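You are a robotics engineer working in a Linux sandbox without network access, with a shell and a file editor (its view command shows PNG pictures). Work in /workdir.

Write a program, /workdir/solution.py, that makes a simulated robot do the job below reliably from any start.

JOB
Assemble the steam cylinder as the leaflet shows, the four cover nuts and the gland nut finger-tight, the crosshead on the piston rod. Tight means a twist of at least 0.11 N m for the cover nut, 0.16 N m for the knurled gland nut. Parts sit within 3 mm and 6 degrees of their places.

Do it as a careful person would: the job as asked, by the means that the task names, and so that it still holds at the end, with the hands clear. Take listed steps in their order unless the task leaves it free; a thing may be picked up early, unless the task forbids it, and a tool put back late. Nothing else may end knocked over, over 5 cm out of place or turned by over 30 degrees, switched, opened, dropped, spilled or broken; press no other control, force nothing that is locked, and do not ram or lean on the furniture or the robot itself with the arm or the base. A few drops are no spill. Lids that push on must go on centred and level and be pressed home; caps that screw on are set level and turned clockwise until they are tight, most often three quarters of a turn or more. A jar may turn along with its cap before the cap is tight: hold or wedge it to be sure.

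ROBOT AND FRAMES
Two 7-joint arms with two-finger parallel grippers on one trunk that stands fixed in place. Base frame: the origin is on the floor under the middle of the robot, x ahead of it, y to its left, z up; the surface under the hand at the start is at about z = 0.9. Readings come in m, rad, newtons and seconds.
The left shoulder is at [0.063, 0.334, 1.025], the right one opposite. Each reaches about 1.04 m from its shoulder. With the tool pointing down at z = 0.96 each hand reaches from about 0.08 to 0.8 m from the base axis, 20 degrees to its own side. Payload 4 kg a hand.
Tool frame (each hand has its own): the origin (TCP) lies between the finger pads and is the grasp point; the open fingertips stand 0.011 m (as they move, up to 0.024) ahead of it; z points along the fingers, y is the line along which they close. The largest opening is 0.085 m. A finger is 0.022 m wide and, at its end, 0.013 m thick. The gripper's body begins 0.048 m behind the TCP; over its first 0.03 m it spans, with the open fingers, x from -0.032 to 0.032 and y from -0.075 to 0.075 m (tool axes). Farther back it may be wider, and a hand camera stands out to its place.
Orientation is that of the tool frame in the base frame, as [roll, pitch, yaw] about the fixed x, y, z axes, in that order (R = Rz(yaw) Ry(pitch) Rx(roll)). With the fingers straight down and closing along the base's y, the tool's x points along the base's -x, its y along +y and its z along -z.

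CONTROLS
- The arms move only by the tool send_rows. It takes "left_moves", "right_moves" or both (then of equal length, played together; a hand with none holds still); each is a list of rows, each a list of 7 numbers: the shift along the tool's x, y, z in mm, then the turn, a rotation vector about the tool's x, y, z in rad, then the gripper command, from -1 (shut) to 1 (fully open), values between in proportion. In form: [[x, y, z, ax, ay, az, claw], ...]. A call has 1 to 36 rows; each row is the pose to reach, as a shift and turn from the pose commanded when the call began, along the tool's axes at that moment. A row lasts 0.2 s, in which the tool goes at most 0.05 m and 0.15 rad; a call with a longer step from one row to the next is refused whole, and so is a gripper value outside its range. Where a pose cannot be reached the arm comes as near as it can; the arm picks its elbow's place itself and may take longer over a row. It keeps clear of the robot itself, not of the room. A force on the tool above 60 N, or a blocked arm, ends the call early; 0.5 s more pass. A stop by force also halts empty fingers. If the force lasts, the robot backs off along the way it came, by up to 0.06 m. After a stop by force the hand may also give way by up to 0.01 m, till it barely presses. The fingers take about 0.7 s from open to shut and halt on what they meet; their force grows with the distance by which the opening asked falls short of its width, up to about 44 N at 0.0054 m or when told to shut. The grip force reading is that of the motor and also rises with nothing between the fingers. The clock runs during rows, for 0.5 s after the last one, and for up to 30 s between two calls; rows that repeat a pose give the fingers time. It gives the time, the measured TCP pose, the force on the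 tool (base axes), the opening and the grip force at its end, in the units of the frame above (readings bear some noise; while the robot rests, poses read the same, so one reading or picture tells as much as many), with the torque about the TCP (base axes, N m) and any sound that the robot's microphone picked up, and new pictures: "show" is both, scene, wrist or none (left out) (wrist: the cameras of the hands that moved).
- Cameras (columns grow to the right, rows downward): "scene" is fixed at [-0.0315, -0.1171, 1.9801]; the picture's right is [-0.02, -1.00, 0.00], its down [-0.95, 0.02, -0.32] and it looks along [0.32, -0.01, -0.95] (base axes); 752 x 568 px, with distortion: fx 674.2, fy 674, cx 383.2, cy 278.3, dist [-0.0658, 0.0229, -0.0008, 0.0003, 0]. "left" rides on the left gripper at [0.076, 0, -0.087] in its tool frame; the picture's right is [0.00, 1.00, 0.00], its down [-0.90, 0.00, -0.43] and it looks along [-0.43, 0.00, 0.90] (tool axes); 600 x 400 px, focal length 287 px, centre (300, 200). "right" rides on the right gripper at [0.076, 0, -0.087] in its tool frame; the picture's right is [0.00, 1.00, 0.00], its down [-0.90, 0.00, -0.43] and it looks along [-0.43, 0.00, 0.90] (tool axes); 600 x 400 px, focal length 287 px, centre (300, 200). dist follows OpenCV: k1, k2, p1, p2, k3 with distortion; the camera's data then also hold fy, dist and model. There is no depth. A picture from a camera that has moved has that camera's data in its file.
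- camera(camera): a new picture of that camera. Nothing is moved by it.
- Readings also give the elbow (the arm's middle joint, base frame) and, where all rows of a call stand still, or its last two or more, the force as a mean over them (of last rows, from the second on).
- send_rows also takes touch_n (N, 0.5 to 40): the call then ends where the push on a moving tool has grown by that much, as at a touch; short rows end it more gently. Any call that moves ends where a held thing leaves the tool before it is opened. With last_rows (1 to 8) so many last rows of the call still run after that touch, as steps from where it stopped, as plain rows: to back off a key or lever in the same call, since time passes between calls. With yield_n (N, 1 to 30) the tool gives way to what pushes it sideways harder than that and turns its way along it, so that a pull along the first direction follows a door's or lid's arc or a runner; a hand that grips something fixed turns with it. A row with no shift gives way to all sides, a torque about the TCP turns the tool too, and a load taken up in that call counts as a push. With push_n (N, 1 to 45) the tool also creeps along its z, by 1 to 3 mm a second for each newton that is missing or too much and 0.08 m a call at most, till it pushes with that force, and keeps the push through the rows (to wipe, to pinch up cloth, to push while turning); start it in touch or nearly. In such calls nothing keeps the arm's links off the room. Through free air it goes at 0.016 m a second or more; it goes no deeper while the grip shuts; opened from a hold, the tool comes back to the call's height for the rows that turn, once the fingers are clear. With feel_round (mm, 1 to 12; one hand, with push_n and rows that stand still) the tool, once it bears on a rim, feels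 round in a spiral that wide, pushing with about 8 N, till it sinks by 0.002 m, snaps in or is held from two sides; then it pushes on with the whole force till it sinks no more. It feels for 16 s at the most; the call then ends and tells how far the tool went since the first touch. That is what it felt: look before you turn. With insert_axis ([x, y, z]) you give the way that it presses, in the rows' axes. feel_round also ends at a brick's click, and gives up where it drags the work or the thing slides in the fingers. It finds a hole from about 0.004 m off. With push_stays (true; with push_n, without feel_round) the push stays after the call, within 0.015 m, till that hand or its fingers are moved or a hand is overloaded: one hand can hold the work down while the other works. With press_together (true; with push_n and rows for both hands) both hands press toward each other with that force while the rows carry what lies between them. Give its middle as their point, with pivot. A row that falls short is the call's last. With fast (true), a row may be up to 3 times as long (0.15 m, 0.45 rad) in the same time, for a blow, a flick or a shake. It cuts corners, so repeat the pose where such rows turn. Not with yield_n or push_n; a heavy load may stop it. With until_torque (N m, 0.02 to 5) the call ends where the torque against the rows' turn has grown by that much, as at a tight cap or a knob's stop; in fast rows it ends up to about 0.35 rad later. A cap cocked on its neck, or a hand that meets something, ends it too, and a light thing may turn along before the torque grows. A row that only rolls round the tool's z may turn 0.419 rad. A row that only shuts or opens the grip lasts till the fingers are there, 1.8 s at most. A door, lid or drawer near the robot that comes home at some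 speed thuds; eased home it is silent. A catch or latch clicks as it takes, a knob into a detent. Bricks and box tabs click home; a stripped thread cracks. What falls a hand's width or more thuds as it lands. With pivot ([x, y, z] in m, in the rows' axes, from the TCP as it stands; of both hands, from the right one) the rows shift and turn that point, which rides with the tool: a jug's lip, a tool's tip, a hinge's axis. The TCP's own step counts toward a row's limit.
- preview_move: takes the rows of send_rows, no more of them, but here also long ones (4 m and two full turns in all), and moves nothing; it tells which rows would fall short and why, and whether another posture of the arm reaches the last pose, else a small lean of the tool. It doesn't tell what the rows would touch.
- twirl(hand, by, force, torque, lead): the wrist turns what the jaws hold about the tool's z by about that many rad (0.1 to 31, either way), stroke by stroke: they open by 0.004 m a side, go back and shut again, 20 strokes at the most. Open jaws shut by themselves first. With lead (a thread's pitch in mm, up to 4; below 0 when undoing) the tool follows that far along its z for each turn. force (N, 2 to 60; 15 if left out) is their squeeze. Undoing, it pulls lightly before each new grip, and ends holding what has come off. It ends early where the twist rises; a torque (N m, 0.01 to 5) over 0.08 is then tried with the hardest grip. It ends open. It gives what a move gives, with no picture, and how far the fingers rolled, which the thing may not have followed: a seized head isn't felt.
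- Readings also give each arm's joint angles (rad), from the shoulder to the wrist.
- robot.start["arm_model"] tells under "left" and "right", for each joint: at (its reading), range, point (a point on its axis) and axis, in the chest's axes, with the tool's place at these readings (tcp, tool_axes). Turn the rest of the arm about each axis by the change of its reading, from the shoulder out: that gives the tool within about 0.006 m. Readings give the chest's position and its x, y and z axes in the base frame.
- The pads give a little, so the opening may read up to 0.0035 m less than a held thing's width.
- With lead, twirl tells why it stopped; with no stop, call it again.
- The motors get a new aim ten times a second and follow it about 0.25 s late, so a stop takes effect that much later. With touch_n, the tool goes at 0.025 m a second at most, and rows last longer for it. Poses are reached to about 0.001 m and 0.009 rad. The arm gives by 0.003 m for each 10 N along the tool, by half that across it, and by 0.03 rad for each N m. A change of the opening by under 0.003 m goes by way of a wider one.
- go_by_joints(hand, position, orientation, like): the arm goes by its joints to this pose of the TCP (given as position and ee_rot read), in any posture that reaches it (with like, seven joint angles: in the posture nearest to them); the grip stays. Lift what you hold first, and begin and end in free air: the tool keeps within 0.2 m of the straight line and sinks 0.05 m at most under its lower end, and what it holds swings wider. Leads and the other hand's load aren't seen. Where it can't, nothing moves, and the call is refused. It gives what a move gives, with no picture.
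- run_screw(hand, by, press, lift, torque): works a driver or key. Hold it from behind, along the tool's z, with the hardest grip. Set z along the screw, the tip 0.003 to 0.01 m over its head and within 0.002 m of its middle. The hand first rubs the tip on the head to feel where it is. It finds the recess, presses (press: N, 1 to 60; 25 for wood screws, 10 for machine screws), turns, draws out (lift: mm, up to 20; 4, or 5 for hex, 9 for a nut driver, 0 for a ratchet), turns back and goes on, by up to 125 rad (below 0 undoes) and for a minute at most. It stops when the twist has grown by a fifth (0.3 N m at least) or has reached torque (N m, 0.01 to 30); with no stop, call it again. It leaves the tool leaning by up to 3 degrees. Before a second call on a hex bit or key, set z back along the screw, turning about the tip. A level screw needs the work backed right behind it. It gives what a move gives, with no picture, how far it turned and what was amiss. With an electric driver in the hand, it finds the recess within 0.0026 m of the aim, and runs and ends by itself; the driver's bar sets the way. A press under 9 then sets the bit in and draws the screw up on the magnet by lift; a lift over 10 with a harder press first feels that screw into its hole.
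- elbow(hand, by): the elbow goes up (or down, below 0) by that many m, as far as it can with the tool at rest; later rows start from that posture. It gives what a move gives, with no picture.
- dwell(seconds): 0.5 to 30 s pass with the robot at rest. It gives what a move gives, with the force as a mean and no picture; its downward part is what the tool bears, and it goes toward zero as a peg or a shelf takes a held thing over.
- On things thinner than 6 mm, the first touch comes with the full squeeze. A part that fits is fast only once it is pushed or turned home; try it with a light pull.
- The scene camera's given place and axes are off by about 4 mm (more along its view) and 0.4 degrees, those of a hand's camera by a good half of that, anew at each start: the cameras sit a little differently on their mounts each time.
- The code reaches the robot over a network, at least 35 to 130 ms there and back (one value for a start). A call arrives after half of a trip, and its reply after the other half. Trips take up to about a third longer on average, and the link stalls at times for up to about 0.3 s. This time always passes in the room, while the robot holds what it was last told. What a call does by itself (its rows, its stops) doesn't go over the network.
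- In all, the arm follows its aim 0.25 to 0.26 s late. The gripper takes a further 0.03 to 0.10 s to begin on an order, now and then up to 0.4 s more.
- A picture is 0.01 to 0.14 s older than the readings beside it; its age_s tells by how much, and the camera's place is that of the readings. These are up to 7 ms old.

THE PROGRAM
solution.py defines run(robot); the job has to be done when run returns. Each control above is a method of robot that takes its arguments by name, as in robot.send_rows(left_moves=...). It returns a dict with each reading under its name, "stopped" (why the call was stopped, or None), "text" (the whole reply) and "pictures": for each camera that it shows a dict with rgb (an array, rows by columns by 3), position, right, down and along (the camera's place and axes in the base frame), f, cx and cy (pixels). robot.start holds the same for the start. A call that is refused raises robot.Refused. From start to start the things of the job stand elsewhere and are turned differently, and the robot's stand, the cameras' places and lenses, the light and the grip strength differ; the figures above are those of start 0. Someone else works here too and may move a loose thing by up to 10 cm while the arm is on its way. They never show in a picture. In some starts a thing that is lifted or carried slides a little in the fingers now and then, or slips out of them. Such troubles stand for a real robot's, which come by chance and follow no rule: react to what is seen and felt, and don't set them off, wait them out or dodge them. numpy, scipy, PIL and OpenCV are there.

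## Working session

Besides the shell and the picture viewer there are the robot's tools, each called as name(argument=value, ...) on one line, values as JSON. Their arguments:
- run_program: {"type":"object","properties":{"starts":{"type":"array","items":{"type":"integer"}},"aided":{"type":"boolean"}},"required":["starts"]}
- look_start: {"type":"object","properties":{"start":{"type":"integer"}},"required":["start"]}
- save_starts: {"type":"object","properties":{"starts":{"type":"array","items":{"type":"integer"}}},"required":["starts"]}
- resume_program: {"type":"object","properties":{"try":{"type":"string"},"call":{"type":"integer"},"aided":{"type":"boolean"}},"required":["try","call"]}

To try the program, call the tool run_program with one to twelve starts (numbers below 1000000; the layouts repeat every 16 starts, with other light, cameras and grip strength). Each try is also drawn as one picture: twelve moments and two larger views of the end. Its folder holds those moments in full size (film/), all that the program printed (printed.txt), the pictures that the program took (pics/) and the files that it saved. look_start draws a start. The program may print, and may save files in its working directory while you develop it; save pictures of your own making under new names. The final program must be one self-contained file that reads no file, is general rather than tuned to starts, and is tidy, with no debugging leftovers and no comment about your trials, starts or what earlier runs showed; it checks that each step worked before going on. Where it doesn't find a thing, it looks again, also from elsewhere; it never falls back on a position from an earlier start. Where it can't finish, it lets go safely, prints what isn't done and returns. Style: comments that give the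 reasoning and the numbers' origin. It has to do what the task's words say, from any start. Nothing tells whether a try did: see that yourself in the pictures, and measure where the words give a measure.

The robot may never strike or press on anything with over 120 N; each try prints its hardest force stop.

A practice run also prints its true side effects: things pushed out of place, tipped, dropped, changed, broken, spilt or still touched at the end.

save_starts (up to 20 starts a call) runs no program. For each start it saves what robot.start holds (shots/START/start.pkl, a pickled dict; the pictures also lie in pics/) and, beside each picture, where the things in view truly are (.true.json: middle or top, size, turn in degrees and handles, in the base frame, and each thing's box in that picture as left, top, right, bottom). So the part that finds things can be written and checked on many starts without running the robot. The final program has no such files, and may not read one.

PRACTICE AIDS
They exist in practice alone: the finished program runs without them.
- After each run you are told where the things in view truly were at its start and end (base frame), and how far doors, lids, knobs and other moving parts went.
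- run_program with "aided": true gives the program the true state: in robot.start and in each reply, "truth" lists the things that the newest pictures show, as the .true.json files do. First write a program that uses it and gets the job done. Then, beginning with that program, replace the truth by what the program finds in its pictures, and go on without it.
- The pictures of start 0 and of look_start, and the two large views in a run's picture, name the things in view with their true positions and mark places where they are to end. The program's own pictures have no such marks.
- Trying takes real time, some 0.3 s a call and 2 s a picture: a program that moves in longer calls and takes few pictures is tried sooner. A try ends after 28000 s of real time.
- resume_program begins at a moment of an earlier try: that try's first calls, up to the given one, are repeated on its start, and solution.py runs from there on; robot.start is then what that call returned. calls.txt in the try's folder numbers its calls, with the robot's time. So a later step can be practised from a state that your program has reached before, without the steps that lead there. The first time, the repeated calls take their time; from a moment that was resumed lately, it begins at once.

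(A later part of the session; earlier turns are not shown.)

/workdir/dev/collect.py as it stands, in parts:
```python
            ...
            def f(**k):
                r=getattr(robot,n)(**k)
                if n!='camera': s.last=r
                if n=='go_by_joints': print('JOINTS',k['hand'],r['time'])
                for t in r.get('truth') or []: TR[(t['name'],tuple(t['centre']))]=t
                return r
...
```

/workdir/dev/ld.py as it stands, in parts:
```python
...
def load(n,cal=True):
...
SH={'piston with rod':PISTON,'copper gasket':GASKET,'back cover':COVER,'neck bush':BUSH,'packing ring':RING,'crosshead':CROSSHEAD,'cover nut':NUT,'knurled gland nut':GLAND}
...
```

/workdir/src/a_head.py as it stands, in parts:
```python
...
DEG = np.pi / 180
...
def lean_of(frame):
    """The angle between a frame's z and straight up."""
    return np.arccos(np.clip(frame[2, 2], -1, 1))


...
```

```bash
cd /workdir; cat src/d_arm.py; cat dev/collect.py; cat dev/ld.py
```

```text
# --------------------------------------------------------------------------------------- arms

CAMERA_PLACE = np.array([0.076, 0, -0.087])     # in the tool frame, from the brief
CAMERA_SLANT = np.arcsin(0.43)                  # between its view and the fingers
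WIDE_OPEN = 0.085


class Arm:
    """One arm with its gripper and camera. `aim` is the commanded pose, `tool` the measured one."""

    def __init__(self, robot, side, bench):
        self.robot, self.side, self.bench = robot, side, bench
        self.sign = 1 if side == "left" else -1     # the right arm's joints 1, 5, 7 count backwards
        model = robot.start["arm_model"][side]
        chest = np.array(robot.start["chest position"])
        base, shoulder, _, elbow, _, wrist, _ = np.array(model["point"]) + chest
        self.shoulder = np.r_[base[:2], shoulder[2]]
        self.upper, self.fore = length(elbow - shoulder), length(wrist - elbow)
        self.hand = length(model["tcp"] + chest - wrist)
        self.limits = np.array(model["range"])[:, 1]
        self.load = np.empty((0, 4))                # points on what is held, as in hand_points
        self._read(robot.start)
        self.aim, self.opening = self.tool, WIDE_OPEN
        self.lens = Lens(robot.start["pictures"][side], self.tool)

    def _read(self, reply):
        def own(name):
            return np.array(reply[f"{self.side}_{name}"])
        self.tool = pose(own("position"), Rotation.from_euler("xyz", own("ee_rot")).as_matrix())
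        self.force, self.torque = own("force"), own("torque")
        self.width, self.angles, self.elbow = float(own("gripper_width")), own("joint angles"), own("elbow")
        self.stopped = reply["stopped"]

    def joints(self, frames):
        """Joint angles for tool poses with the elbow straight up, and whether each is in reach.
        With the elbow up, no link but the hand comes down among the things on the bench."""
        frames = np.asarray(frames)
        wrist = frames[..., :3, 3] - self.hand * frames[..., :3, 2] - self.shoulder
        span, bearing = length(wrist), np.arctan2(wrist[..., 1], wrist[..., 0])
        bend = np.arccos(np.clip((span ** 2 - self.upper ** 2 - self.fore ** 2)
                                 / (2 * self.upper * self.fore), -1, 1))
        lift = np.arccos(wrist[..., 2] / span) - np.arctan2(self.fore * np.sin(bend),
                                                            self.upper + self.fore * np.cos(bend))
        forearm = Rotation.from_euler("ZY", np.stack([bearing, lift + bend], -1)).as_matrix()
        rest = np.swapaxes(forearm, -1, -2) @ frames[..., :3, :3]
        twist = np.arctan2(rest[..., 1, 2], rest[..., 0, 2])
        nod = np.arccos(np.clip(rest[..., 2, 2], -1, 1))
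        roll = np.arctan2(-rest[..., 2, 1], rest[..., 2, 0])
        # Margins to the joints' stops, to the stretched arm and to the straight wrist: near any
        # of them the arm swings its elbow out to keep up.
        fine = ((bend > 0.4) & (bend < self.limits[3] - 0.08) & (np.abs(twist) < 1.5) & (nod > 0.3)
                & (nod < self.limits[5] - 0.04) & (np.abs(roll) < self.limits[6] - 0.2))
        return np.stack([-self.sign * bearing, lift, 0 * lift, bend, self.sign * twist, nod,
                         self.sign * roll], -1), fine

    def reaches(self, frames):
        return self.joints(frames)[1]

    def roll_of(self, frames):
        """The last joint's angle, counted about the tool's z."""
        return self.sign * self.joints(frames)[0][..., 6]

    def with_roll(self, frame, roll):
        return frame @ spun(roll - self.roll_of(frame))

    # ---- plain moves

    def _send(self, rows, **options):
        claw = np.clip(2 * self.opening / WIDE_OPEN - 1, -1, 1)
        rows = [[*map(float, row), float(claw)] for row in rows]
        self._read(self.robot.send_rows(**{f"{self.side}_moves": rows}, **options))

    def follow(self, frames, **options):
        """Pass through the poses, one per row. Tells whether the last one was come to."""
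        for first in range(0, len(frames), 36):
            part, start = frames[first:first + 36], self.aim
            self._send([np.r_[within(start, frame[:3, 3]) / MM, turn_between(start, frame)]
                        for frame in part], **options)
            self.aim = part[-1]
            if self.stopped:
                self.aim = self.tool
                if "row's line" in self.stopped:    # after a touch the aim stays on the path
                    way = unit(part[-1][:3, 3] - start[:3, 3])
                    self.aim = shifted(start, way * (way @ (self.tool - start)[:3, 3]))
                return False
        return True

    def line(self, goal, step=0.03, **options):
        """Go straight to a pose, `step` per row."""
        shift, twist = (goal - self.aim)[:3, 3], turn_between(self.aim, goal)
        count = max(1, int(np.ceil(max(length(shift) / step, length(twist) / 0.14))))
        return self.follow([shifted(self.aim, shift * part) @ pose(rotation=turn(twist * part))
                            for part in np.arange(1, count + 1) / count], **options)

    def shift(self, vector, **options):
        return self.line(shifted(self.aim, vector), **options)

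    def grip(self, opening):
        self.opening = opening
        self._send([np.zeros(6)])
        if self.stopped:
            self.aim = self.tool

    def roll(self, angle, sink=0.0, **options):
        """Turn about the fingers' axis, sinking along it; such rows may turn 0.419 rad each."""
        count = int(np.ceil(abs(angle) / 0.41))
        self._send([np.array([0, 0, sink / MM, 0, 0, angle]) * (row + 1) / count
                    for row in range(count)], **options)
        self.aim = self.tool if self.stopped else self.aim @ pose(sink * Z, turn(angle * Z))
        return not self.stopped

    def look(self):
        return View(self.robot.camera(camera=self.side)["pictures"][self.side], self.lens, self.width)

    # ---- planned moves

    def cloud(self):
        return np.vstack([hand_points(max(self.opening, self.width)), self.load])

    def _leg(self, start, end):
        """Rows along a straight line, with the last joint turning evenly, never through its stop."""
        rolls = self.roll_of([start, end])
        shift = (end - start)[:3, 3]
        swing = length(end[:3, 2] - start[:3, 2]) + abs(rolls[1] - rolls[0])
        count = max(1, int(np.ceil(max(length(shift) / 0.04, swing / 0.13))))
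        while True:
            frames = [self.with_roll(pointed(shifted(start, shift * part),
                                             unit(start[:3, 2] + (end - start)[:3, 2] * part)),
                                     rolls[0] + (rolls[1] - rolls[0]) * part)
                      for part in np.arange(1, count) / count] + [end]
            if max(length(turn_between(a, b)) for a, b in zip([start] + frames, frames)) < 0.147:
                return frames
            count += 1 + count // 8

    def _raised(self, frame, height, inward):
        """A pose with the fingers down above `frame`, drawn in toward the shoulder till in reach."""
        roll = np.clip(self.roll_of(frame), -2.8, 2.8)
        place = frame[:3, 3] - frame[:3, 2] * np.clip(height - frame[2, 3], 0, 0.1)
        place[2] = max(place[2], height)
        towards = unit((self.shoulder - place) * (1, 1, 0))
        options = [self.with_roll(pose(place + towards * pull, FINGERS_DOWN), roll)
                   for pull in inward + np.arange(0, 0.2, 0.02)]
        return options[np.argmax(self.reaches(options))]

    def route(self, goal, but=()):
        """The lowest way to the goal that stays in reach and clear of all things, or None."""
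        cloud = self.cloud()
        room = min(0.008, self.bench.clearance([self.aim, goal], cloud, but).min() - MM)
        ways = [[]] if length((goal - self.aim)[:2, 3]) < 0.08 or self._high([self.aim, goal]) else []
        # The tallest loose thing, the piston, is 145 mm high: cross the bench above that.
        lowest = self.bench.height + 0.16 + cloud[:, 2].max()
        for rise, inward in itertools.product((0, 0.04, 0.08, 0.13), (0, 0.08)):
            ways.append([self._raised(end, lowest + rise, inward) for end in (self.aim, goal)])
        for corners in ways:
            corners = [self.aim] + corners + [goal]
            frames = [frame for a, b in zip(corners, corners[1:]) if not np.allclose(a, b, atol=1e-4)
                      for frame in self._leg(a, b)] or [goal]
            halves = [shifted(b, (a - b)[:3, 3] / 2) for a, b in zip([self.aim] + frames, frames)]
            if (self.reaches(frames[-1:] + frames[1:]).all()
                    and self.bench.clearance(frames + halves, cloud, but).min() >= room):
                return frames
        return None

    def _high(self, frames):
        return all(frame[2, 3] > self.bench.height + 0.155 + self.cloud()[:, 2].max() for frame in frames)

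    def travel(self, goal, but=()):
        """Go to the goal by a clear route and come to rest; False if there is no such route."""
        frames = self.route(goal, but)
        if frames is None:
            return False
        if not self.follow(frames + [goal]):
            raise Trouble(f"the {self.side} arm was stopped on its way: {self.stopped}")
        self.raise_elbow()
        return True

    def raise_elbow(self):
        """The elbow drifts as the arm follows rows; bring it back up when it has gone far."""
        angles = self.joints(self.aim)[0]
        elbow = self.shoulder + self.upper * (np.sin(angles[1]) * heading(-self.sign * angles[0])
                                              + np.cos(angles[1]) * Z)
        drifted = length(self.elbow - elbow) > 0.09 or abs(self.angles[6] - angles[6]) > 0.5
        if drifted and self._high([self.aim]):
            self._read(self.robot.go_by_joints(
                hand=self.side, position=self.aim[:3, 3].tolist(), like=angles.tolist(),
                orientation=Rotation.from_matrix(self.aim[:3, :3]).as_euler("xyz").tolist()))

    def viewpoints(self, target, azimuth, distance, slant=CAMERA_SLANT):
        """Tool poses in reach that show the target, the nearest first to the view asked for:
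        from `distance`, facing `azimuth`, at `slant` from straight down."""
        options = []
        for swing, tip, back in itertools.product(np.arange(-60, 61, 20) * DEG,
                                                  np.array([0, -12, 12]) * DEG, (0, 0.04, -0.04, 0.08)):
            rotation = turn((azimuth + swing) * Z) @ turn((CAMERA_SLANT - slant - tip) * Y) @ FINGERS_DOWN
            # The target is put 6 degrees above the picture's middle, well clear of the fingers.
            sight = turn((6 * DEG - CAMERA_SLANT) * Y) @ Z * (distance + back)
            options.append((abs(swing) + 2 * abs(tip) + 6 * abs(back),
                            pose(target - rotation @ (CAMERA_PLACE + sight), rotation)))
        frames = np.array([frame for _, frame in sorted(options, key=lambda option: option[0])])
        return frames[self.reaches(frames)]

    def look_at(self, target, azimuth, distance, slant=CAMERA_SLANT, lowest=0.0):
        """A picture of the target from about the view asked for, or None if there is none to be had."""
        for frame in self.viewpoints(target, azimuth, distance, slant):
            if (frame[2, 3] > lowest and self.bench.clearance([frame], self.cloud())[0] > 0.012
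                    and self.travel(frame)):
                return self.look()
        return None

    def resting_pose(self):
        """High and close to its own shoulder, where the other arm never goes."""
        return pose(self.shoulder + (0.2, self.sign * 0.1, 0.19), FINGERS_DOWN)


import pickle, time
SH={'piston with rod':PISTON,'copper gasket':GASKET,'back cover':COVER,'neck bush':BUSH,'packing ring':RING,'crosshead':CROSSHEAD,'cover nut':NUT,'knurled gland nut':GLAND}
def run(robot):
    t0=time.time(); bench=Bench(); L,R=Arm(robot,'left',bench),Arm(robot,'right',bench); S=[]; TR={}
    cam=robot.camera
    class Rb:
        start=robot.start; Refused=robot.Refused
        def __getattr__(s,n):
            def f(**k):
                r=getattr(robot,n)(**k)
                if n!='camera': s.last=r
                if n=='go_by_joints': print('JOINTS',k['hand'],r['time'])
                for t in r.get('truth') or []: TR[(t['name'],tuple(t['centre']))]=t
                return r
            return f
    rb=Rb(); L.robot=R.robot=rb
    for t in robot.start['truth']: TR[(t['name'],tuple(t['centre']))]=t
    def keep(A,v,tag):
        if v is None: print('no view',tag); return
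        S.append(dict(v.picture,tool=v.tool,w=v.opening,side=A.side,tag=tag,time=rb.last['time'],q=A.angles))
    for A in (L,R):
        S.append(dict(robot.start['pictures'][A.side],tool=A.tool,w=A.width,side=A.side,tag='start',time=0))
    for A in (R,L):
        p=A.aim[:3,3]; d=unit((A.shoulder-p)*(1,1,0))
        A.shift(d*0.03+Z*max(0,1.2-p[2]))
        goal=pose([0.27,-0.40 if A is R else 0.20,1.22],turn((-0.65 if A is R else 0.0)*Z)@FINGERS_DOWN)
        A.line(pose([0.3,A.aim[1,3]*0.8,1.22],A.aim[:3,:3]))
        A.line(goal); A.raise_elbow(); A.line(goal); keep(A,A.look(),'first')
    lf=[t for t in TR.values() if t['name']=='cylinder leaflet'][0]
    C=np.round((np.array([lf['centre'][0]-0.096,lf['centre'][1]+0.36,0.9])-[0.006,0.03,0])/0.05)*0.05+[0.006,0.03,0]
    bench.things+=[Thing(CYLINDER,pose(C)),Thing(LEAFLET,pose([lf['centre'][0]-0.0965,lf['centre'][1],0.9]))]
    for dx,dy,az,d,sl in [(-.08,-.08,0,.32,25),(-.05,.22,45,.32,25),(.12,.25,90,.30,5),(0,0,90,.32,25),(.03,0,180,.32,25),(.14,-.02,250,.32,15),(0,0,270,.33,35),(-.1,-.15,290,.30,25)]:
        keep(L,L.look_at(C+[dx,dy,0],az*DEG,d,sl*DEG,lowest=1.08),f'tour {dx} {dy} {az}')
    print('left tour',rb.last['time'],time.time()-t0)
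    for t in TR.values():
        if t['name'] in SH: bench.things.append(Thing(SH[t['name']],pose(np.array(t['centre'])-SH[t['name']].middle)))
    done=set()
    def close(A,cond):
        n=0
        for k,t in sorted(TR.items(),key=lambda kt:kt[1]['centre'][1]):
            if t['name'] in SH and k not in done and cond(t):
                c=np.array(t['centre']); done.add(k)
                special=t['tilt']>0 or length((c-C)[:2])<0.11 or t['name']=='crosshead'
                rel=c-C; az=np.arctan2(-rel[1],-rel[0]) if length(rel[:2])<0.15 else A.sign*1.0
                for a in ([az-0.6,az+0.6] if special else [az]):
                    keep(A,A.look_at(c,a,0.19 if SH[t['name']].reach<0.05 else 0.24,lowest=0.97),'close '+t['name']+' '+str(t['centre']))
    close(L,lambda t:t['centre'][1]>C[1]-0.2)
    print('left close',rb.last['time'],time.time()-t0)
    print(L.travel(L.with_roll(L.resting_pose(),np.clip(L.roll_of(L.aim),-2.5,2.5))))
    for dx,dy,az,d,sl in [(-.1,-.25,0,.30,25),(-.1,-.48,-45,.30,25),(-.1,-.42,-90,.30,5),(-.1,-.4,-180,.30,15),(-.1,-.3,-270,.32,35)]:
        keep(R,R.look_at(C+[dx,dy,0],az*DEG,d,sl*DEG,lowest=1.08),f'tour {dx} {dy} {az}')
    close(R,lambda t:True)
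    print('end',rb.last['time'],time.time()-t0,time.process_time())
    pickle.dump(S,open('shots.pkl','wb')); pickle.dump((C,list(TR.values())),open('truth.pkl','wb'))
import pickle,time,sys,os
os.environ.setdefault('OMP_NUM_THREADS','1'); os.environ.setdefault('OPENBLAS_NUM_THREADS','1')
for f in sorted(os.listdir('/workdir/src')):
    if f.endswith('.py'): exec(compile(open('/workdir/src/'+f).read(),f,'exec'))
cv2.setNumThreads(1)
np.set_printoptions(precision=4,suppress=True,linewidth=200)
def load(n,cal=True):
    S=pickle.load(open(f'/workdir/data/{n}/shots.pkl','rb')); C,T=pickle.load(open(f'/workdir/data/{n}/truth.pkl','rb'))
    lens={p['side']:Lens(p,p['tool']) for p in S[:2]}
    if cal:
        for s,e in pickle.load(open(f'/workdir/data/{n}/cal.pkl','rb')).items(): lens[s].error=e
    V=[]
    for p in S:
        v=View(p,lens[p['side']],p['w']); v.side,v.tag=p['side'],p['tag']; V.append(v)
    return V,C,T,lens
def tour(V,side=None): return [v for v in V if not v.tag.startswith('close') and side in(None,v.side)]
SH={'piston with rod':PISTON,'copper gasket':GASKET,'back cover':COVER,'neck bush':BUSH,'packing ring':RING,'crosshead':CROSSHEAD,'cover nut':NUT,'knurled gland nut':GLAND}
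def draw(view,things,bench,centre=None,half=40,sc=4):
    im=view.rgb[:,:,::-1].copy()
    if centre is not None:
        c=view.project(centre).round(); im=cv2.getRectSubPix(im,(2*half+1,2*half+1),tuple(map(float,c))); o=c-half
    else: o=np.zeros(2)
    im=cv2.resize(im,None,fx=sc,fy=sc,interpolation=cv2.INTER_CUBIC)
    for t in things:
        pts=t.shape.outline(within(t.frame,view.eye))[0]; pts=carried(t.frame,pts); pts=pts[view.shows(pts)]
        for u in (view.project(pts)-o+0.5)*sc-0.5: cv2.circle(im,tuple((u*16).astype(int)),14,(0,255,0),-1,cv2.LINE_AA,4)
    return im
def sheet(ims,cols,out='v/m.png'):
    ims=list(ims)
    while len(ims)%cols: ims.append(ims[0]*0)
    cv2.imwrite(out,np.vstack([np.hstack(ims[i:i+cols]) for i in range(0,len(ims),cols)]))
def label(im,t): cv2.putText(im,t,(2,12),0,0.45,(0,0,255),1); return im
def station(n,C,big=True):
    b=Bench(); F=pickle.load(open(f'/workdir/data/{n}/big.pkl','rb')); del F[3]
    b.things=[Thing(s,f) for s,f in zip((CYLINDER,LEAFLET,BOARD,COVER,GASKET,PISTON),F)][:6 if big else 3]+[Thing(VICE,F[0])]
    return b
```

```bash
cd /workdir; cat dev/t_all.py dev/t_big.py dev/t_cal.py dev/fake.py dev/par.sh; ls runs; ls data/0; cat shots/0/pics/*scene*.true.json | head -c 5000
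```

```text
exec(open('/workdir/dev/ld.py').read())
import resource
for n in map(int,sys.argv[1:]):
    V,C,T,lens=load(n); b=station(n,C,False); W=tour(V); t=time.time(); out=f'{n:2}'
    for sh,cnt in((GASKET,1),(COVER,1),(PISTON,1),(GLAND,1),(CROSSHEAD,1),(RING,3),(NUT,4)):
        big=sh.reach>.05
        F=find(sh,cnt,C+([.03,.17,0] if big else [.02,-.16,0]),(.23,.33) if big else (.22,.42),W,b)
        out+=' |'+('MISS' if len(F)<cnt else '')
        for f in F:
            d=min((length(f.middle-t['centre']),t['tilt'],t['yaw']) for t in T if SH.get(t['name']) is f.shape)
            out+=f' {f.score:.2f}'+('BAD' if d[0]>.003 or abs(lean_of(f.frame)/DEG-d[1])>6 or (f.shape.period and not d[1] and abs(wrapped(yaw_of(f.frame)-d[2]*DEG,f.shape.period))>(1.2 if big else 5)*DEG) else '')
    print(out,round(time.time()-t),resource.getrusage(0).ru_maxrss//1024)
    # single close views
    R={}
    for th in list(b.things[4:]):
        for v in V:
            if v.tag.startswith('close') and length(np.array(eval(v.tag[v.tag.index('['):]))-th.middle)<.005:
                r=refine(th,[v],b,RESTING if lean_of(th.frame)<.02 else LEANING)
                b.things.remove(th)
                p=b.ground((th.middle+[0,2.2*th.shape.reach,0])[None])[0]; e=fit_near(th.shape,p,.012,[v],b)
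                b.things.append(th)
                R.setdefault(th.shape.name,[]).append((r.score,e.score,length((r.middle-th.middle)[:2])*1000))
    pickle.dump(R,open(f'/tmp/R{n}.pkl','wb')); pickle.dump([(t.shape.name,t.frame) for t in b.things],open(f'data/{n}/things.pkl','wb'))
exec(open('/workdir/dev/ld.py').read())
for n in map(int,sys.argv[1:]):
    V,C,T,lens=load(n); b=Bench(); W=tour(V)
    def area(c,hx,hy,step): return b.ground(np.array(c)+lattice(spread(hx,step),spread(hy,step),0))
    def rep(name,r,true,t):
        print(n,f'{name:9}',((r[0].frame[:3,3]-true)*1000).round(1),round(wrapped(yaw_of(r[0].frame)/DEG,90),1),[(round(float(x.score),2),round(float(x.rough),2),int(length(x.frame[:2,3]-true[:2])*1000)) for x in r[:2]],round(time.time()-t,1))
    t=time.time(); r=search(CYLINDER,attitudes([0]),area([.45,.1,0],.2,.3,.008),W,b,.008,3); rep('cyl',r,C,t); b.things.append(r[0]); c=r[0].frame[:3,3]
    lf=[t for t in T if t['name']=='cylinder leaflet'][0]
    t=time.time(); r=search(LEAFLET,attitudes([0]),area(c+[.1,-.36,0],.08,.08,.008)*(1,1,0)+.9*Z,W,b,.008,3); rep('leaflet',r,np.array([lf['centre'][0]-0.0965,lf['centre'][1],0.9]),t); b.things.append(r[0])
    t=time.time(); r=search(BOARD,attitudes([0]),area(c+[-.1,-.24,0],.1,.12,.006),W,b,.006,3); rep('board',r,C+[-.1,-.24,0],t); b.things.append(r[0])
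    t=time.time(); r=search(VICE,attitudes([0]),area(c+[-.14,.44,0],.1,.1,.006),W,b,.006,3); rep('vice',r,C+[-.139,.44,0],t); b.things.append(r[0])
    for name,sh,dz in(('back cover',COVER,0),('copper gasket',GASKET,.014),('piston with rod',PISTON,0)):
        tr=[t for t in T if t['name']==name][0]; t=time.time()
        P=area(c+[.03,.17,0],.25,.35,.006); P=P[(P[:,2]<.905)&(b.distance(P+.03*Z)>.029)]+dz*Z
        r=search(sh,attitudes([0,22,45,67] if sh is not PISTON else [0]),P,W,b,.006,3); rep(name[:6]+str(int(wrapped(tr['yaw'],90))),r,np.r_[tr['centre'][:2],.9+dz],t); b.things.append(r[0])
    pickle.dump([(t.frame) for t in b.things],open(f'data/{n}/big.pkl','wb'))
    if len(sys.argv)==2: sheet([draw(v,b.things,b,sc=1.5) for v in [W[4],W[5],W[7],W[12]]],2)
exec(open('/workdir/dev/ld.py').read())
for n in map(int,sys.argv[1:]):
    V,C,T,lens=load(n,False); b=Bench()
    lf=[t for t in T if t['name']=='cylinder leaflet'][0]
    b.things+=[Thing(CYLINDER,pose(C)),Thing(LEAFLET,pose([lf['centre'][0]-0.0965,lf['centre'][1],0.9])),Thing(BOARD,pose(C+[-.1,-.24,0]))]
    for s in('left','right'):
        t=time.time(); r=calibrate(tour(V,s),b); print(n,s,r[0],round(r[1],2),r[2].round(1),round(time.time()-t,1))
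    pickle.dump({s:l.error for s,l in lens.items()},open(f'data/{n}/cal.pkl','wb'))
# kinematic stand-in for quick checks of the planning code
import pickle,json,numpy as np,sys,time
from scipy.spatial.transform import Rotation as Rot
class Fake:
    class Refused(Exception): pass
    def __init__(s,n):
        s.start=pickle.load(open(f'/workdir/shots/{n}/start.pkl','rb')); s.r=dict(s.start)
        s.start['truth']=[t for c in ('scene','left','right') for t in json.load(open(f'/workdir/shots/{n}/pics/000_{c}.true.json'))['things']]
    def send_rows(s,**k):
        for h in ('left','right'):
            if h+'_moves' in k:
                rows=np.array(k[h+'_moves']); R=Rot.from_euler('xyz',s.r[h+'_ee_rot']); prev=np.zeros(7); assert len(rows)<=36
                for row in rows:
                    a=(Rot.from_rotvec(prev[3:6]).inv()*Rot.from_rotvec(row[3:6])).as_rotvec()
                    assert np.linalg.norm(row[:3]-prev[:3])<=50.01 and (np.linalg.norm(a)<=0.15 or (abs(a[:2]).max()<1e-9 and abs(a[2])<0.419)),(row,prev); prev=row
                s.r[h+'_position']=s.r[h+'_position']+R.apply(row[:3]/1000); s.r[h+'_ee_rot']=(R*Rot.from_rotvec(row[3:6])).as_euler('xyz'); s.r[h+'_gripper_width']=(row[6]+1)*0.0425
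                s.r['time']+=0.2*len(rows)+0.5
        return dict(s.r)
    def go_by_joints(s,**k): return dict(s.r)
    def camera(s,camera): return dict(s.r)
if __name__=='__main__':
    import os; os.chdir('/tmp'); g={}; exec(open('/workdir/solution.py').read(),g)
    for n in map(int,sys.argv[1:]): print('--',n); g['run'](Fake(n))
#!/bin/bash
# usage: par.sh script [args] : runs layouts 0-7 and 8-15 side by side
python3 $1 0 1 2 3 4 5 6 7 > /tmp/a.txt 2>&1 & python3 $1 8 9 10 11 12 13 14 15 > /tmp/b.txt 2>&1; wait; cat /tmp/a.txt /tmp/b.txt
002_start0
003_start0
004_start0
005_start0
006_start0
007_start0
008_start0
009_start0
010_start0
010_start1
011_start0
012_start0
012_start1
012_start2
012_start3
013_start0
013_start2
014_start1
014_start3
014_start4
014_start5
014_start6
014_start7
014_start8
015_start10
015_start11
015_start12
015_start13
015_start14
015_start15
015_start9
big.pkl
cal.pkl
shots.pkl
things.pkl
truth.pkl
{"time_s": 0.0, "things": [{"name": "piston with rod", "centre": [0.52, -0.01, 0.972], "size": [0.06, 0.06, 0.145], "yaw": 79.0, "tilt": 0, "foot_top_z": [0.9, 1.045], "box": [302, 139, 338, 198]}, {"name": "copper gasket", "centre": [0.308, 0.263, 0.915], "size": [0.124, 0.124, 0.002], "yaw": -93.0, "tilt": 0, "foot_top_z": [0.914, 0.916], "box": [118, 262, 192, 333]}, {"name": "back cover", "centre": [0.509, 0.263, 0.922], "size": [0.124, 0.124, 0.045], "yaw": 39.0, "tilt": 0, "foot_top_z": [0.9, 0.945], "box": [131, 157, 202, 223]}, {"name": "neck bush", "centre": [0.303, -0.117, 0.912], "size": [0.024, 0.024, 0.009], "yaw": 125.0, "tilt": 0, "foot_top_z": [0.908, 0.917], "box": [376, 288, 390, 304]}, {"name": "packing ring", "centre": [0.529, 0.057, 0.904], "size": [0.024, 0.024, 0.008], "yaw": 37.0, "tilt": 0, "foot_top_z": [0.9, 0.908],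 "box": [276, 171, 289, 185]}, {"name": "packing ring", "centre": [0.423, 0.0, 0.911], "size": [0.024, 0.024, 0.008], "yaw": 14.0, "tilt": 45, "foot_top_z": [0.897, 0.924], "box": [307, 224, 320, 239]}, {"name": "crosshead", "centre": [0.36, -0.299, 0.927], "size": [0.044, 0.026, 0.054], "yaw": -66.0, "tilt": 0, "foot_top_z": [0.9, 0.954], "box": [475, 241, 508, 272]}, {"name": "cover nut", "centre": [0.28, 0.039, 0.904], "size": [0.017, 0.02, 0.008], "yaw": 175.0, "tilt": 0, "foot_top_z": [0.9, 0.908], "box": [283, 306, 295, 318]}, {"name": "cover nut", "centre": [0.287, -0.216, 0.912], "size": [0.017, 0.02, 0.008], "yaw": -142.0, "tilt": 0, "foot_top_z": [0.908, 0.916], "box": [437, 298, 448, 310]}, {"name": "cover nut", "centre": [0.276, -0.452, 0.904], "size": [0.017, 0.02, 0.008], "yaw": 173.0, "tilt": 0, "foot_top_z": [0.9, 0.908], "box": [577, 303, 589, 315]}, {"name": "cover nut", "centre": [0.269, 0.114, 0.904], "size": [0.017, 0.02, 0.008], "yaw": 29.0, "tilt": 0, "foot_top_z": [0.9, 0.908], "box": [238, 314, 250, 326]}, {"name": "knurled gland nut", "centre": [0.335, -0.395, 0.908], "size": [0.045, 0.045, 0.016], "yaw": 69.0, "tilt": 0, "foot_top_z": [0.9, 0.916], "box": [533, 262, 560, 289]}, {"name": "cylinder leaflet", "centre": [0.502, -0.28, 1.033], "size": [0.42, 0.193, 0.265], "yaw": -90.0, "tilt": 0, "foot_top_z": [0.9, 1.165], "box": [345, 71, 623, 241]}, {"name": "ink pad", "centre": [0.686, -0.09, 0.908], "size": [0.11, 0.144, 0.016], "yaw": -90.0, "tilt": 0, "foot_top_z": [0.9, 0.916], "box": [334, 67, 393, 136]}, {"name": "job card", "centre": [0.686, 0.08, 0.9], "size": [0.127, 0.076, 0.001], "yaw": -84.0, "tilt": 0, "foot_top_z": [0.9, 0.901], "box": [295, 83, 308, 118]}, {"name": "steel parts dish", "centre": [0.726, 0.25, 0.921], "size": [0.15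, 0.146, 0.042], "yaw": -90.0, "tilt": 0, "foot_top_z": [0.9, 0.942], "box": [170, 54, 220, 115]}]}
```

View /workdir/start0/pics/000_scene.png

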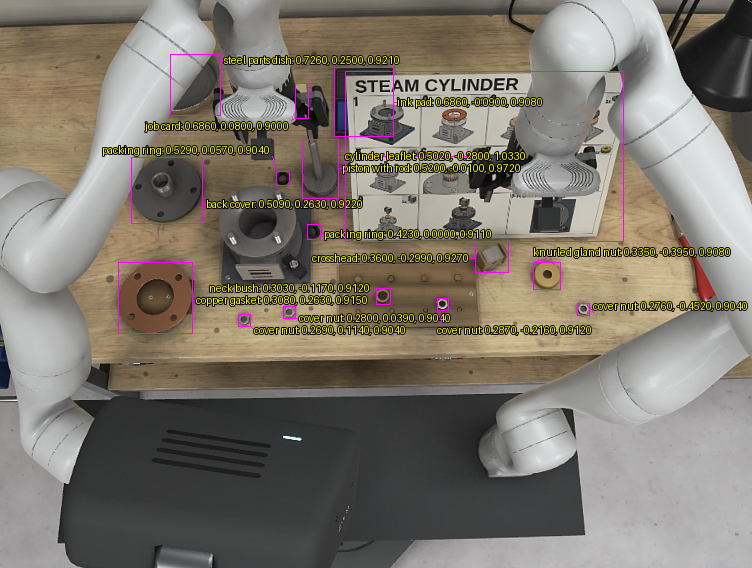

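```bash
cd /workdir; cat > dev/t_list.py <<'E'
exec(open('/workdir/dev/ld.py').read())
for n in range(16):
    F=pickle.load(open(f'data/{n}/things.pkl','rb')); C=F[0][1][:3,3]
    print(n,'C',C[:2].round(3),' '.join(f"{nm.split()[-1][:4]}({(f[0,3]-C[0])*1000:.0f},{(f[1,3]-C[1])*1000:.0f}{',z%.0f'%((f[2,3]-.9)*1000) if f[2,3]>.902 else ''}{',T%.0f'%(lean_of(f)/DEG) if lean_of(f)>.05 else ''})" for nm,f in F[4:]))
names={}
for n in range(16):
    C,T=pickle.load(open(f'data/{n}/truth.pkl','rb'))
    for t in T:
        if t['name'] not in SH: names.setdefault(t['name'],[]).append((np.array(t['centre'])-C).round(3).tolist()+t['size'])
for k,v in names.items(): v=np.array(v); print(k,len(v),v.min(0),v.max(0))
E
python3 dev/t_list.py; cat dev/e8.py | head -80
```

```text
0 C [0.406 0.079] gask(-98,183,z14) cove(103,183) pist(114,-90) nut(-70,-475) cros(-45,-379) ring(123,-23) ring(17,-77,z8,T45) bush(-102,-197,z8) nut(-129,-531) nut(-137,34) nut(-125,-41) nut(-119,-295,z8)
1 C [0.356 0.229] gask(-95,180,z14) cove(116,332) pist(183,107) nut(-134,-431) cros(-133,-530) ring(136,-79) ring(125,-27) bush(16,-103) nut(-114,5) nut(-29,-239) nut(-48,-185,z8) nut(-87,-310,z8)
2 C [0.355 0.23 ] gask(-95,180,z14) cove(116,364) pist(133,109) nut(-105,-411) cros(-41,-182,z10,T57) ring(-35,-382) ring(-146,-11) bush(-51,-437) nut(-149,-92) nut(-152,-505) nut(-92,-313,z8) nut(13,-78,z7,T59)
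3 C [0.507 0.18 ] gask(-95,180,z14) cove(14,358) pist(148,99) nut(-83,-378) cros(-148,-415) ring(-120,33) bush(-116,-54) ring(-117,-169,z8) nut(-5,-110) nut(92,-107) nut(-32,-305) nut(-104,-259,z8)
4 C [0.405 0.13 ] gask(-95,180,z14) cove(89,287) pist(175,89) nut(-127,-459) cros(-57,-351,z8) ring(-66,-421) ring(22,-109) bush(5,132) nut(-32,-280) nut(126,-23) nut(89,105) nut(-156,-100)
5 C [0.456 0.081] gask(-109,179,z14) cove(84,303) pist(186,170) nut(-139,-414) cros(-61,-339,z8) ring(-43,-396) ring(150,-60) bush(-145,59) nut(-68,-499) nut(-67,67,z10) nut(-115,-256,z8) nut(-32,-235)
6 C [0.357 0.13 ] gask(-95,180,z14) cove(118,251) pist(113,89) nut(-154,-417) cros(-54,-377) ring(-60,-446) ring(-125,77) bush(-152,-72) nut(-66,-517) nut(-3,-73,z10) nut(-112,-294,z8) nut(-147,13)
7 C [0.406 0.179] gask(-104,178,z14) cove(71,209) pist(127,64) nut(-100,-490) cros(-71,-324,z8) ring(-147,43) bush(25,-73,z10) ring(-47,-214,z8) nut(-25,-108) nut(-134,-11) nut(-118,-185,z8) nut(-101,-225,z8)
8 C [0.355 0.08 ] gask(-95,180,z14) cove(69,275) pist(133,-0) nut(-140,-493) cros(-113,-308,z7) ring(-106,-392) ring(-31,-479) bush(32,107) nut(-80,-463) nut(-169,66) nut(-119,-30) nut(-162,-24)
9 C [0.457 0.229] gask(-100,177,z14) cove(129,341) pist(47,192) nut(-118,-417) cros(-118,-83) ring(-44,-155,z8) ring(124,-50) bush(-111,-24) nut(-34,-308) nut(19,-113) nut(-37,-233,z5,T26) nut(-9,72,z10)
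10 C [0.457 0.23 ] gask(-95,180,z14) cove(88,307) pist(139,126) nut(-140,-414) cros(-73,-324,z8) ring(-45,-396) ring(-76,-478) bush(145,17) nut(5,-111) nut(-148,-515) nut(98,-1) nut(-68,-124,z7,T46)
11 C [0.356 0.23 ] gask(-98,181,z14) cove(58,229) pist(182,38) nut(-124,-529) cros(-105,-408) ring(108,61) bush(32,-71,z10) ring(-109,54) nut(-132,-79) nut(78,-119) nut(89,-63) nut(-128,-357,z8,T46)
12 C [0.456 0.179] gask(-95,180,z14) cove(95,283) pist(152,-11) nut(-126,-419) cros(-42,-491) ring(-64,-95) bush(-54,-423) ring(-147,7) nut(-116,-522) nut(-123,-44) nut(164,-78) nut(62,-38,z10)
13 C [0.407 0.031] gask(-95,180,z14) cove(114,310) pist(138,-23) nut(-89,-407) cros(-95,-477) ring(-112,49) ring(-139,-63) bush(119,73) nut(-93,-352,z8) nut(35,67,z10) nut(-98,-265,z8) nut(62,-79,z6,T45)
14 C [0.456 0.181] gask(-95,180,z14) cove(84,318) pist(125,125) nut(-89,-440) cros(142,-92) bush(-111,-292,z8) ring(-57,-91) ring(-51,-239,z8) nut(-144,60) nut(-114,-73) nut(-97,-20) nut(-95,-223,z8)
15 C [0.456 0.029] gask(-95,180,z14) cove(73,232) pist(-75,303) nut(-141,-490) cros(-80,-366,z13,T90) ring(-110,22) ring(152,-96) bush(28,-103) nut(-157,-61) nut(-117,-60) nut(-62,-445) nut(165,35)
def run(robot):
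    L,R=Arm(robot,'left'),Arm(robot,'right')
    if abs(L.p[0]-0.4594)>0.002:
        for i in range(6): robot.dwell(seconds=10); print(time.time())
        return
    print(time.time()); R.go([0.25,-0.50,1.22])
    G=np.array([0.308,0.2623,0]); yaw=np.radians(-2.7); Rg=down(np.pi+yaw); u=rz(yaw)@[0,1,0]
    pick(L,G+u*0.0457+Z*0.931,Rg,0.042,'gasket',1.09)
    u=np.array([0,1,0.]); travel(L,CYL+u*0.0457+Z*1.09,down(np.pi)); 
    aim(L,CYL+u*0.0457+Z*1.046); touch(L,1.03,3); 
    if L.p[2]>1.036: still(L,push_n=6,feel_round=3)
    L.grip(0.042,hold=1); tr(L,'gasket'); L.go(L.cp+Z*0.1); wall(L,'gasket')
    Rg=down(np.pi*1.5)
    pick(L,np.array([0.5203,-0.0112,1.015]),Rg,0.04,'piston',1.148); travel(L,CYL+Z*1.15,Rg)
    L.go(CYL+Z*1.12,hold=1); touch(L,1.08,5,step=0.005)
    if L.p[2]>1.10: still(L,push_n=8,feel_round=4)
    touch(L,1.02,8,step=0.005); L.grip(0.04,hold=1); tr(L,'piston'); L.go([*L.cp[:2],1.16]);  wall(L,'piston')
    pick(L,np.array([0.5089,0.2620,0.945]),down(np.radians(84.2-45)+np.pi/2),0.06,'back',1.135)
    travel(L,CYL+Z*1.135,down(np.pi/2))
    L.go(CYL+Z*1.12,hold=1); touch(L,1.03,4,step=0.005)
    for i in range(2):
        if L.p[2]>1.05: still(L,push_n=8,feel_round=4); touch(L,1.03,6)
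    L.grip(0.06,hold=1); L.go([*L.cp[:2],1.14]); tr(L,'back'); wall(L,'cover')
    pick(L,np.array([0.28,0.038,0.9255]),down(np.radians(85)),0.03,'cover nut',1.11)
    S=CYL+[-0.0354,0.0354,0]; y0=-0.62+2*np.pi-0.45; travel(L,S+Z*1.11,down(y0))
    aim(L,S+Z*1.056); touch(L,1.035,3); tr(L,'cover nut')
    if L.p[2]>1.051: still(L,push_n=5,feel_round=3); tr(L,'cover nut')
    wall(L,'nut on')
    L.go(S+Z*L.p[2],down(y0)); roll(L,5.236,0.001,until_torque=0.12); L.state('first'); L.grip(0.027); tr(L,'cover nut'); roll(L,-5.236)
    z,stop=strokes(L,S,1.048,y0,5.236,10,0.001,0.014,0.027,'cover nut'); wall(L,'strokes')
    twirl(L,by=3,force=15,torque=0.2,lead=1.5); tr(L,'cover nut'); wall(L,'twirl')
    L.go(L.cp+Z*0.1); tr(L,'cover nut')
    for P,name,Rg in ((np.array([0.303,-0.118,0.908+0.0255]),'bush',down(np.pi/2)),(np.array([0.529,0.056,0.9255]),'ring',down(np.pi/2))):
        pick(L,P,Rg,0.034,name,1.13); travel(L,CYL+Z*1.13,down(np.pi/2)); aim(L,CYL+Z*1.097); tr(L,name)
        touch(L,1.069,4); tr(L,name); L.grip(0.034,hold=2); tr(L,name); L.go(CYL+Z*1.13); tr(L,name); wall(L,name)
    # leaning ring: try from straight above
    name='ring'
    pick(L,np.array([0.423,-0.001,0.931]),down(np.pi/2),0.034,name,1.13); tr(L,name); travel(L,CYL+Z*1.13,down(np.pi/2)); aim(L,CYL+Z*1.097); tr(L,name)
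    touch(L,1.069,4); tr(L,name); L.grip(0.034,hold=2); tr(L,name); L.go(CYL+Z*1.13); tr(L,name); wall(L,name)
    travel(L,[0.35,0.42,1.15],down(np.pi/2))
    name='gland'; A=R
    pick(A,np.array([0.335,-0.395,0.9235]),down(-np.pi/2),0.06,name,1.13); travel(A,[0.33,0.05,1.13],down(-np.pi/2)); travel(A,CYL+Z*1.13,down(0.3)); aim(A,CYL+Z*1.095); tr(A,name)
    touch(A,1.05,6); tr(A,name)
    twirl(A,by=31,force=15,torque=0.25,lead=1.5); tr(A,name); wall(A,name)
    A.go(CYL+Z*1.13); tr(A,name); travel(A,[0.33,0.05,1.13],down(-np.pi/2))
    name='crosshead'
    pick(A,np.array([0.36,-0.299,0.96]),down(np.radians(-66)),0.05,name,1.15); travel(A,[0.33,0.05,1.15],down(-np.pi/2)); travel(A,CYL+Z*1.15,down(-np.pi/2)); aim(A,CYL+Z*1.131); tr(A,name)
    touch(A,1.09,5); tr(A,name); touch(A,1.09,20); tr(A,name)
    A.go(A.cp+Z*0.003,hold=2); A.state('pull'); tr(A,name); touch(A,1.09,20)
    A.grip(0.05,hold=1); A.go(A.cp+Z*0.05); tr(A,name,'back','ring','bush','gland','piston'); wall(A,name)
    save()Traceback (most recent call last):
  File "/workdir/dev/t_list.py", line 9, in <module>
    if t['name'] not in SH: names.setdefault(t['name'],[]).append((np.array(t['centre'])-C).round(3).tolist()+t['size'])
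                                                                                                              ~^^^^^^^^
KeyError: 'size'
```

```bash
cd /workdir; cat dev/lib2.py; cat runs/012_start0/printed.txt | head -5; grep -l twirl runs/*/calls.txt
```

```text
def tip(w): return 0.0244-0.05715+np.sqrt(0.05715**2-(w/2-0.0055)**2)
def travel(A,p,R,**kw):
    if not hasattr(A,'kin'): A.kin=Kin(A.robot.start,A.side)
    K=A.kin; p=np.array(p,float); q0=K.ik(A.cp,A.cR); q1=K.ik(p,R)
    if q0 is None or q1 is None or abs(q0[6]-A.q[6])>1.5: return jump(A,p,R)
    n=max(1,int(np.abs(q1-q0).max()/0.3)+1)
    way=[]
    for i in range(1,n+1):
        _,Ri,_,_=K.fk(q0+(q1-q0)*i/n); way.append((A.cp+(p-A.cp)*i/n,Ri,A.claw))
    way[-1]=(p,R,A.claw)
    r=A.send(A.rows(way+[way[-1]]),**kw)
    el=K.fk(q1)[2][3]; d=np.linalg.norm(K.fk(A.q)[2][3]-el)
    print('travel elbow off',d.round(3),'dq7',(A.q[6]-q1[6]).round(2),'t',A.r['time'])
    if d>0.10: jump(A,p,R)
    return r
def tr(A,*names):
    p=A.pic(' '.join(names)); out=[]
    for t in p['truth'] or []:
        if any(n in t['name'] for n in names) and np.linalg.norm(np.array(t['centre'][:2])-A.p[:2])<0.09: print('   TRUE',t['name'],t['centre'],t['yaw'],t['tilt'],t['foot_top_z']); out.append(t)
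    return out
def touch(A,z,n=3,step=0.002,**kw):
    r=A.go([A.cp[0],A.cp[1],z],step=step,touch_n=n,**kw); A.state('touch'); return r
CYL=np.array([0.4060,0.0788,0.0])
Z=np.array([0,0,1.0])
def aim(A,p,R=None,tol=0.0005,n=6):
    R=A.cR if R is None else R; p=np.array(p,float); A.go(p,R,step=0.01)
    for i in range(n):
        e=(p-A.p)*[1,1,0]
        if np.linalg.norm(e)<tol: break
        off=(A.cp-p)*0.5+e*0.8
        A.go(p+off,R)
    print('aim',i,((A.p-p)*1000).round(1),((A.cp-p)*1000).round(1))
def still(A,n=2,**kw):
    r=A.robot.send_rows(**{A.side+'_moves':[[0,0,0,0,0,0,A.claw]]*n},**kw); A.take(r); cR=A.cR; A.sync(); A.cR=cR
    print('  TEXT',said(r)); A.state('still'); return r
def twirl(A,**kw):
    r=A.robot.twirl(hand=A.side,**kw); A.take(r); A.sync(); A.claw=float(np.clip(A.w/0.0425-1,-1,1))
    print('  TWIRL',said(r)); A.state('twirl'); return r

def said(r): return ' | '.join(l for l in r['text'].split('\n') if not l.startswith(('left_','right_','chest','time')))
T0=time.time()
def wall(A,tag): print('== ',tag,'sim',A.r['time'],'wall',round(time.time()-T0))
def claw(w): return float(np.clip(w/0.0425-1,-1,1))
def pick(A,P,R,wopen,name,high=1.15):
    A.claw=claw(wopen); travel(A,[*P[:2],high],R); A.go(P+Z*0.015); aim(A,P,tol=0.0008,n=3); A.grip(0,hold=1); A.state('picked'); tr(A,name); A.go([*P[:2],high],R)
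def roll(A,ang,dz=0.0,**kw):
    m=int(np.ceil(abs(ang)/0.41))
    r=A.robot.send_rows(**{A.side+'_moves':[[0,0,dz*1000*i/m,0,0,ang*i/m,A.claw] for i in range(1,m+1)]},**kw); A.take(r)
    A.cp=A.cp+A.cR[:,2]*dz; A.cR=A.cR@rz(ang)
    if r['stopped']: print('STOP',r['stopped']); A.sync()
    return r
def strokes(A,S,z,yaw0,span,n,lead,wshut,wopen,name,tq=0.12):
    A.go([*S[:2],z],down(yaw0),claw=claw(wopen)); 
    for k in range(n):
        A.grip(wshut); dz=lead*span/2/np.pi
        r=roll(A,span,dz,until_torque=tq); A.state('stroke')
        if r['stopped']: tr(A,name); return z,True
        z-=dz; A.grip(wopen)
        if k in (0,3,n-1): tr(A,name)
        roll(A,-span)
    return z,False
JOINTS right 9.1
Traceback (most recent call last):
runs/008_start0/calls.txt
runs/011_start0/calls.txt
```

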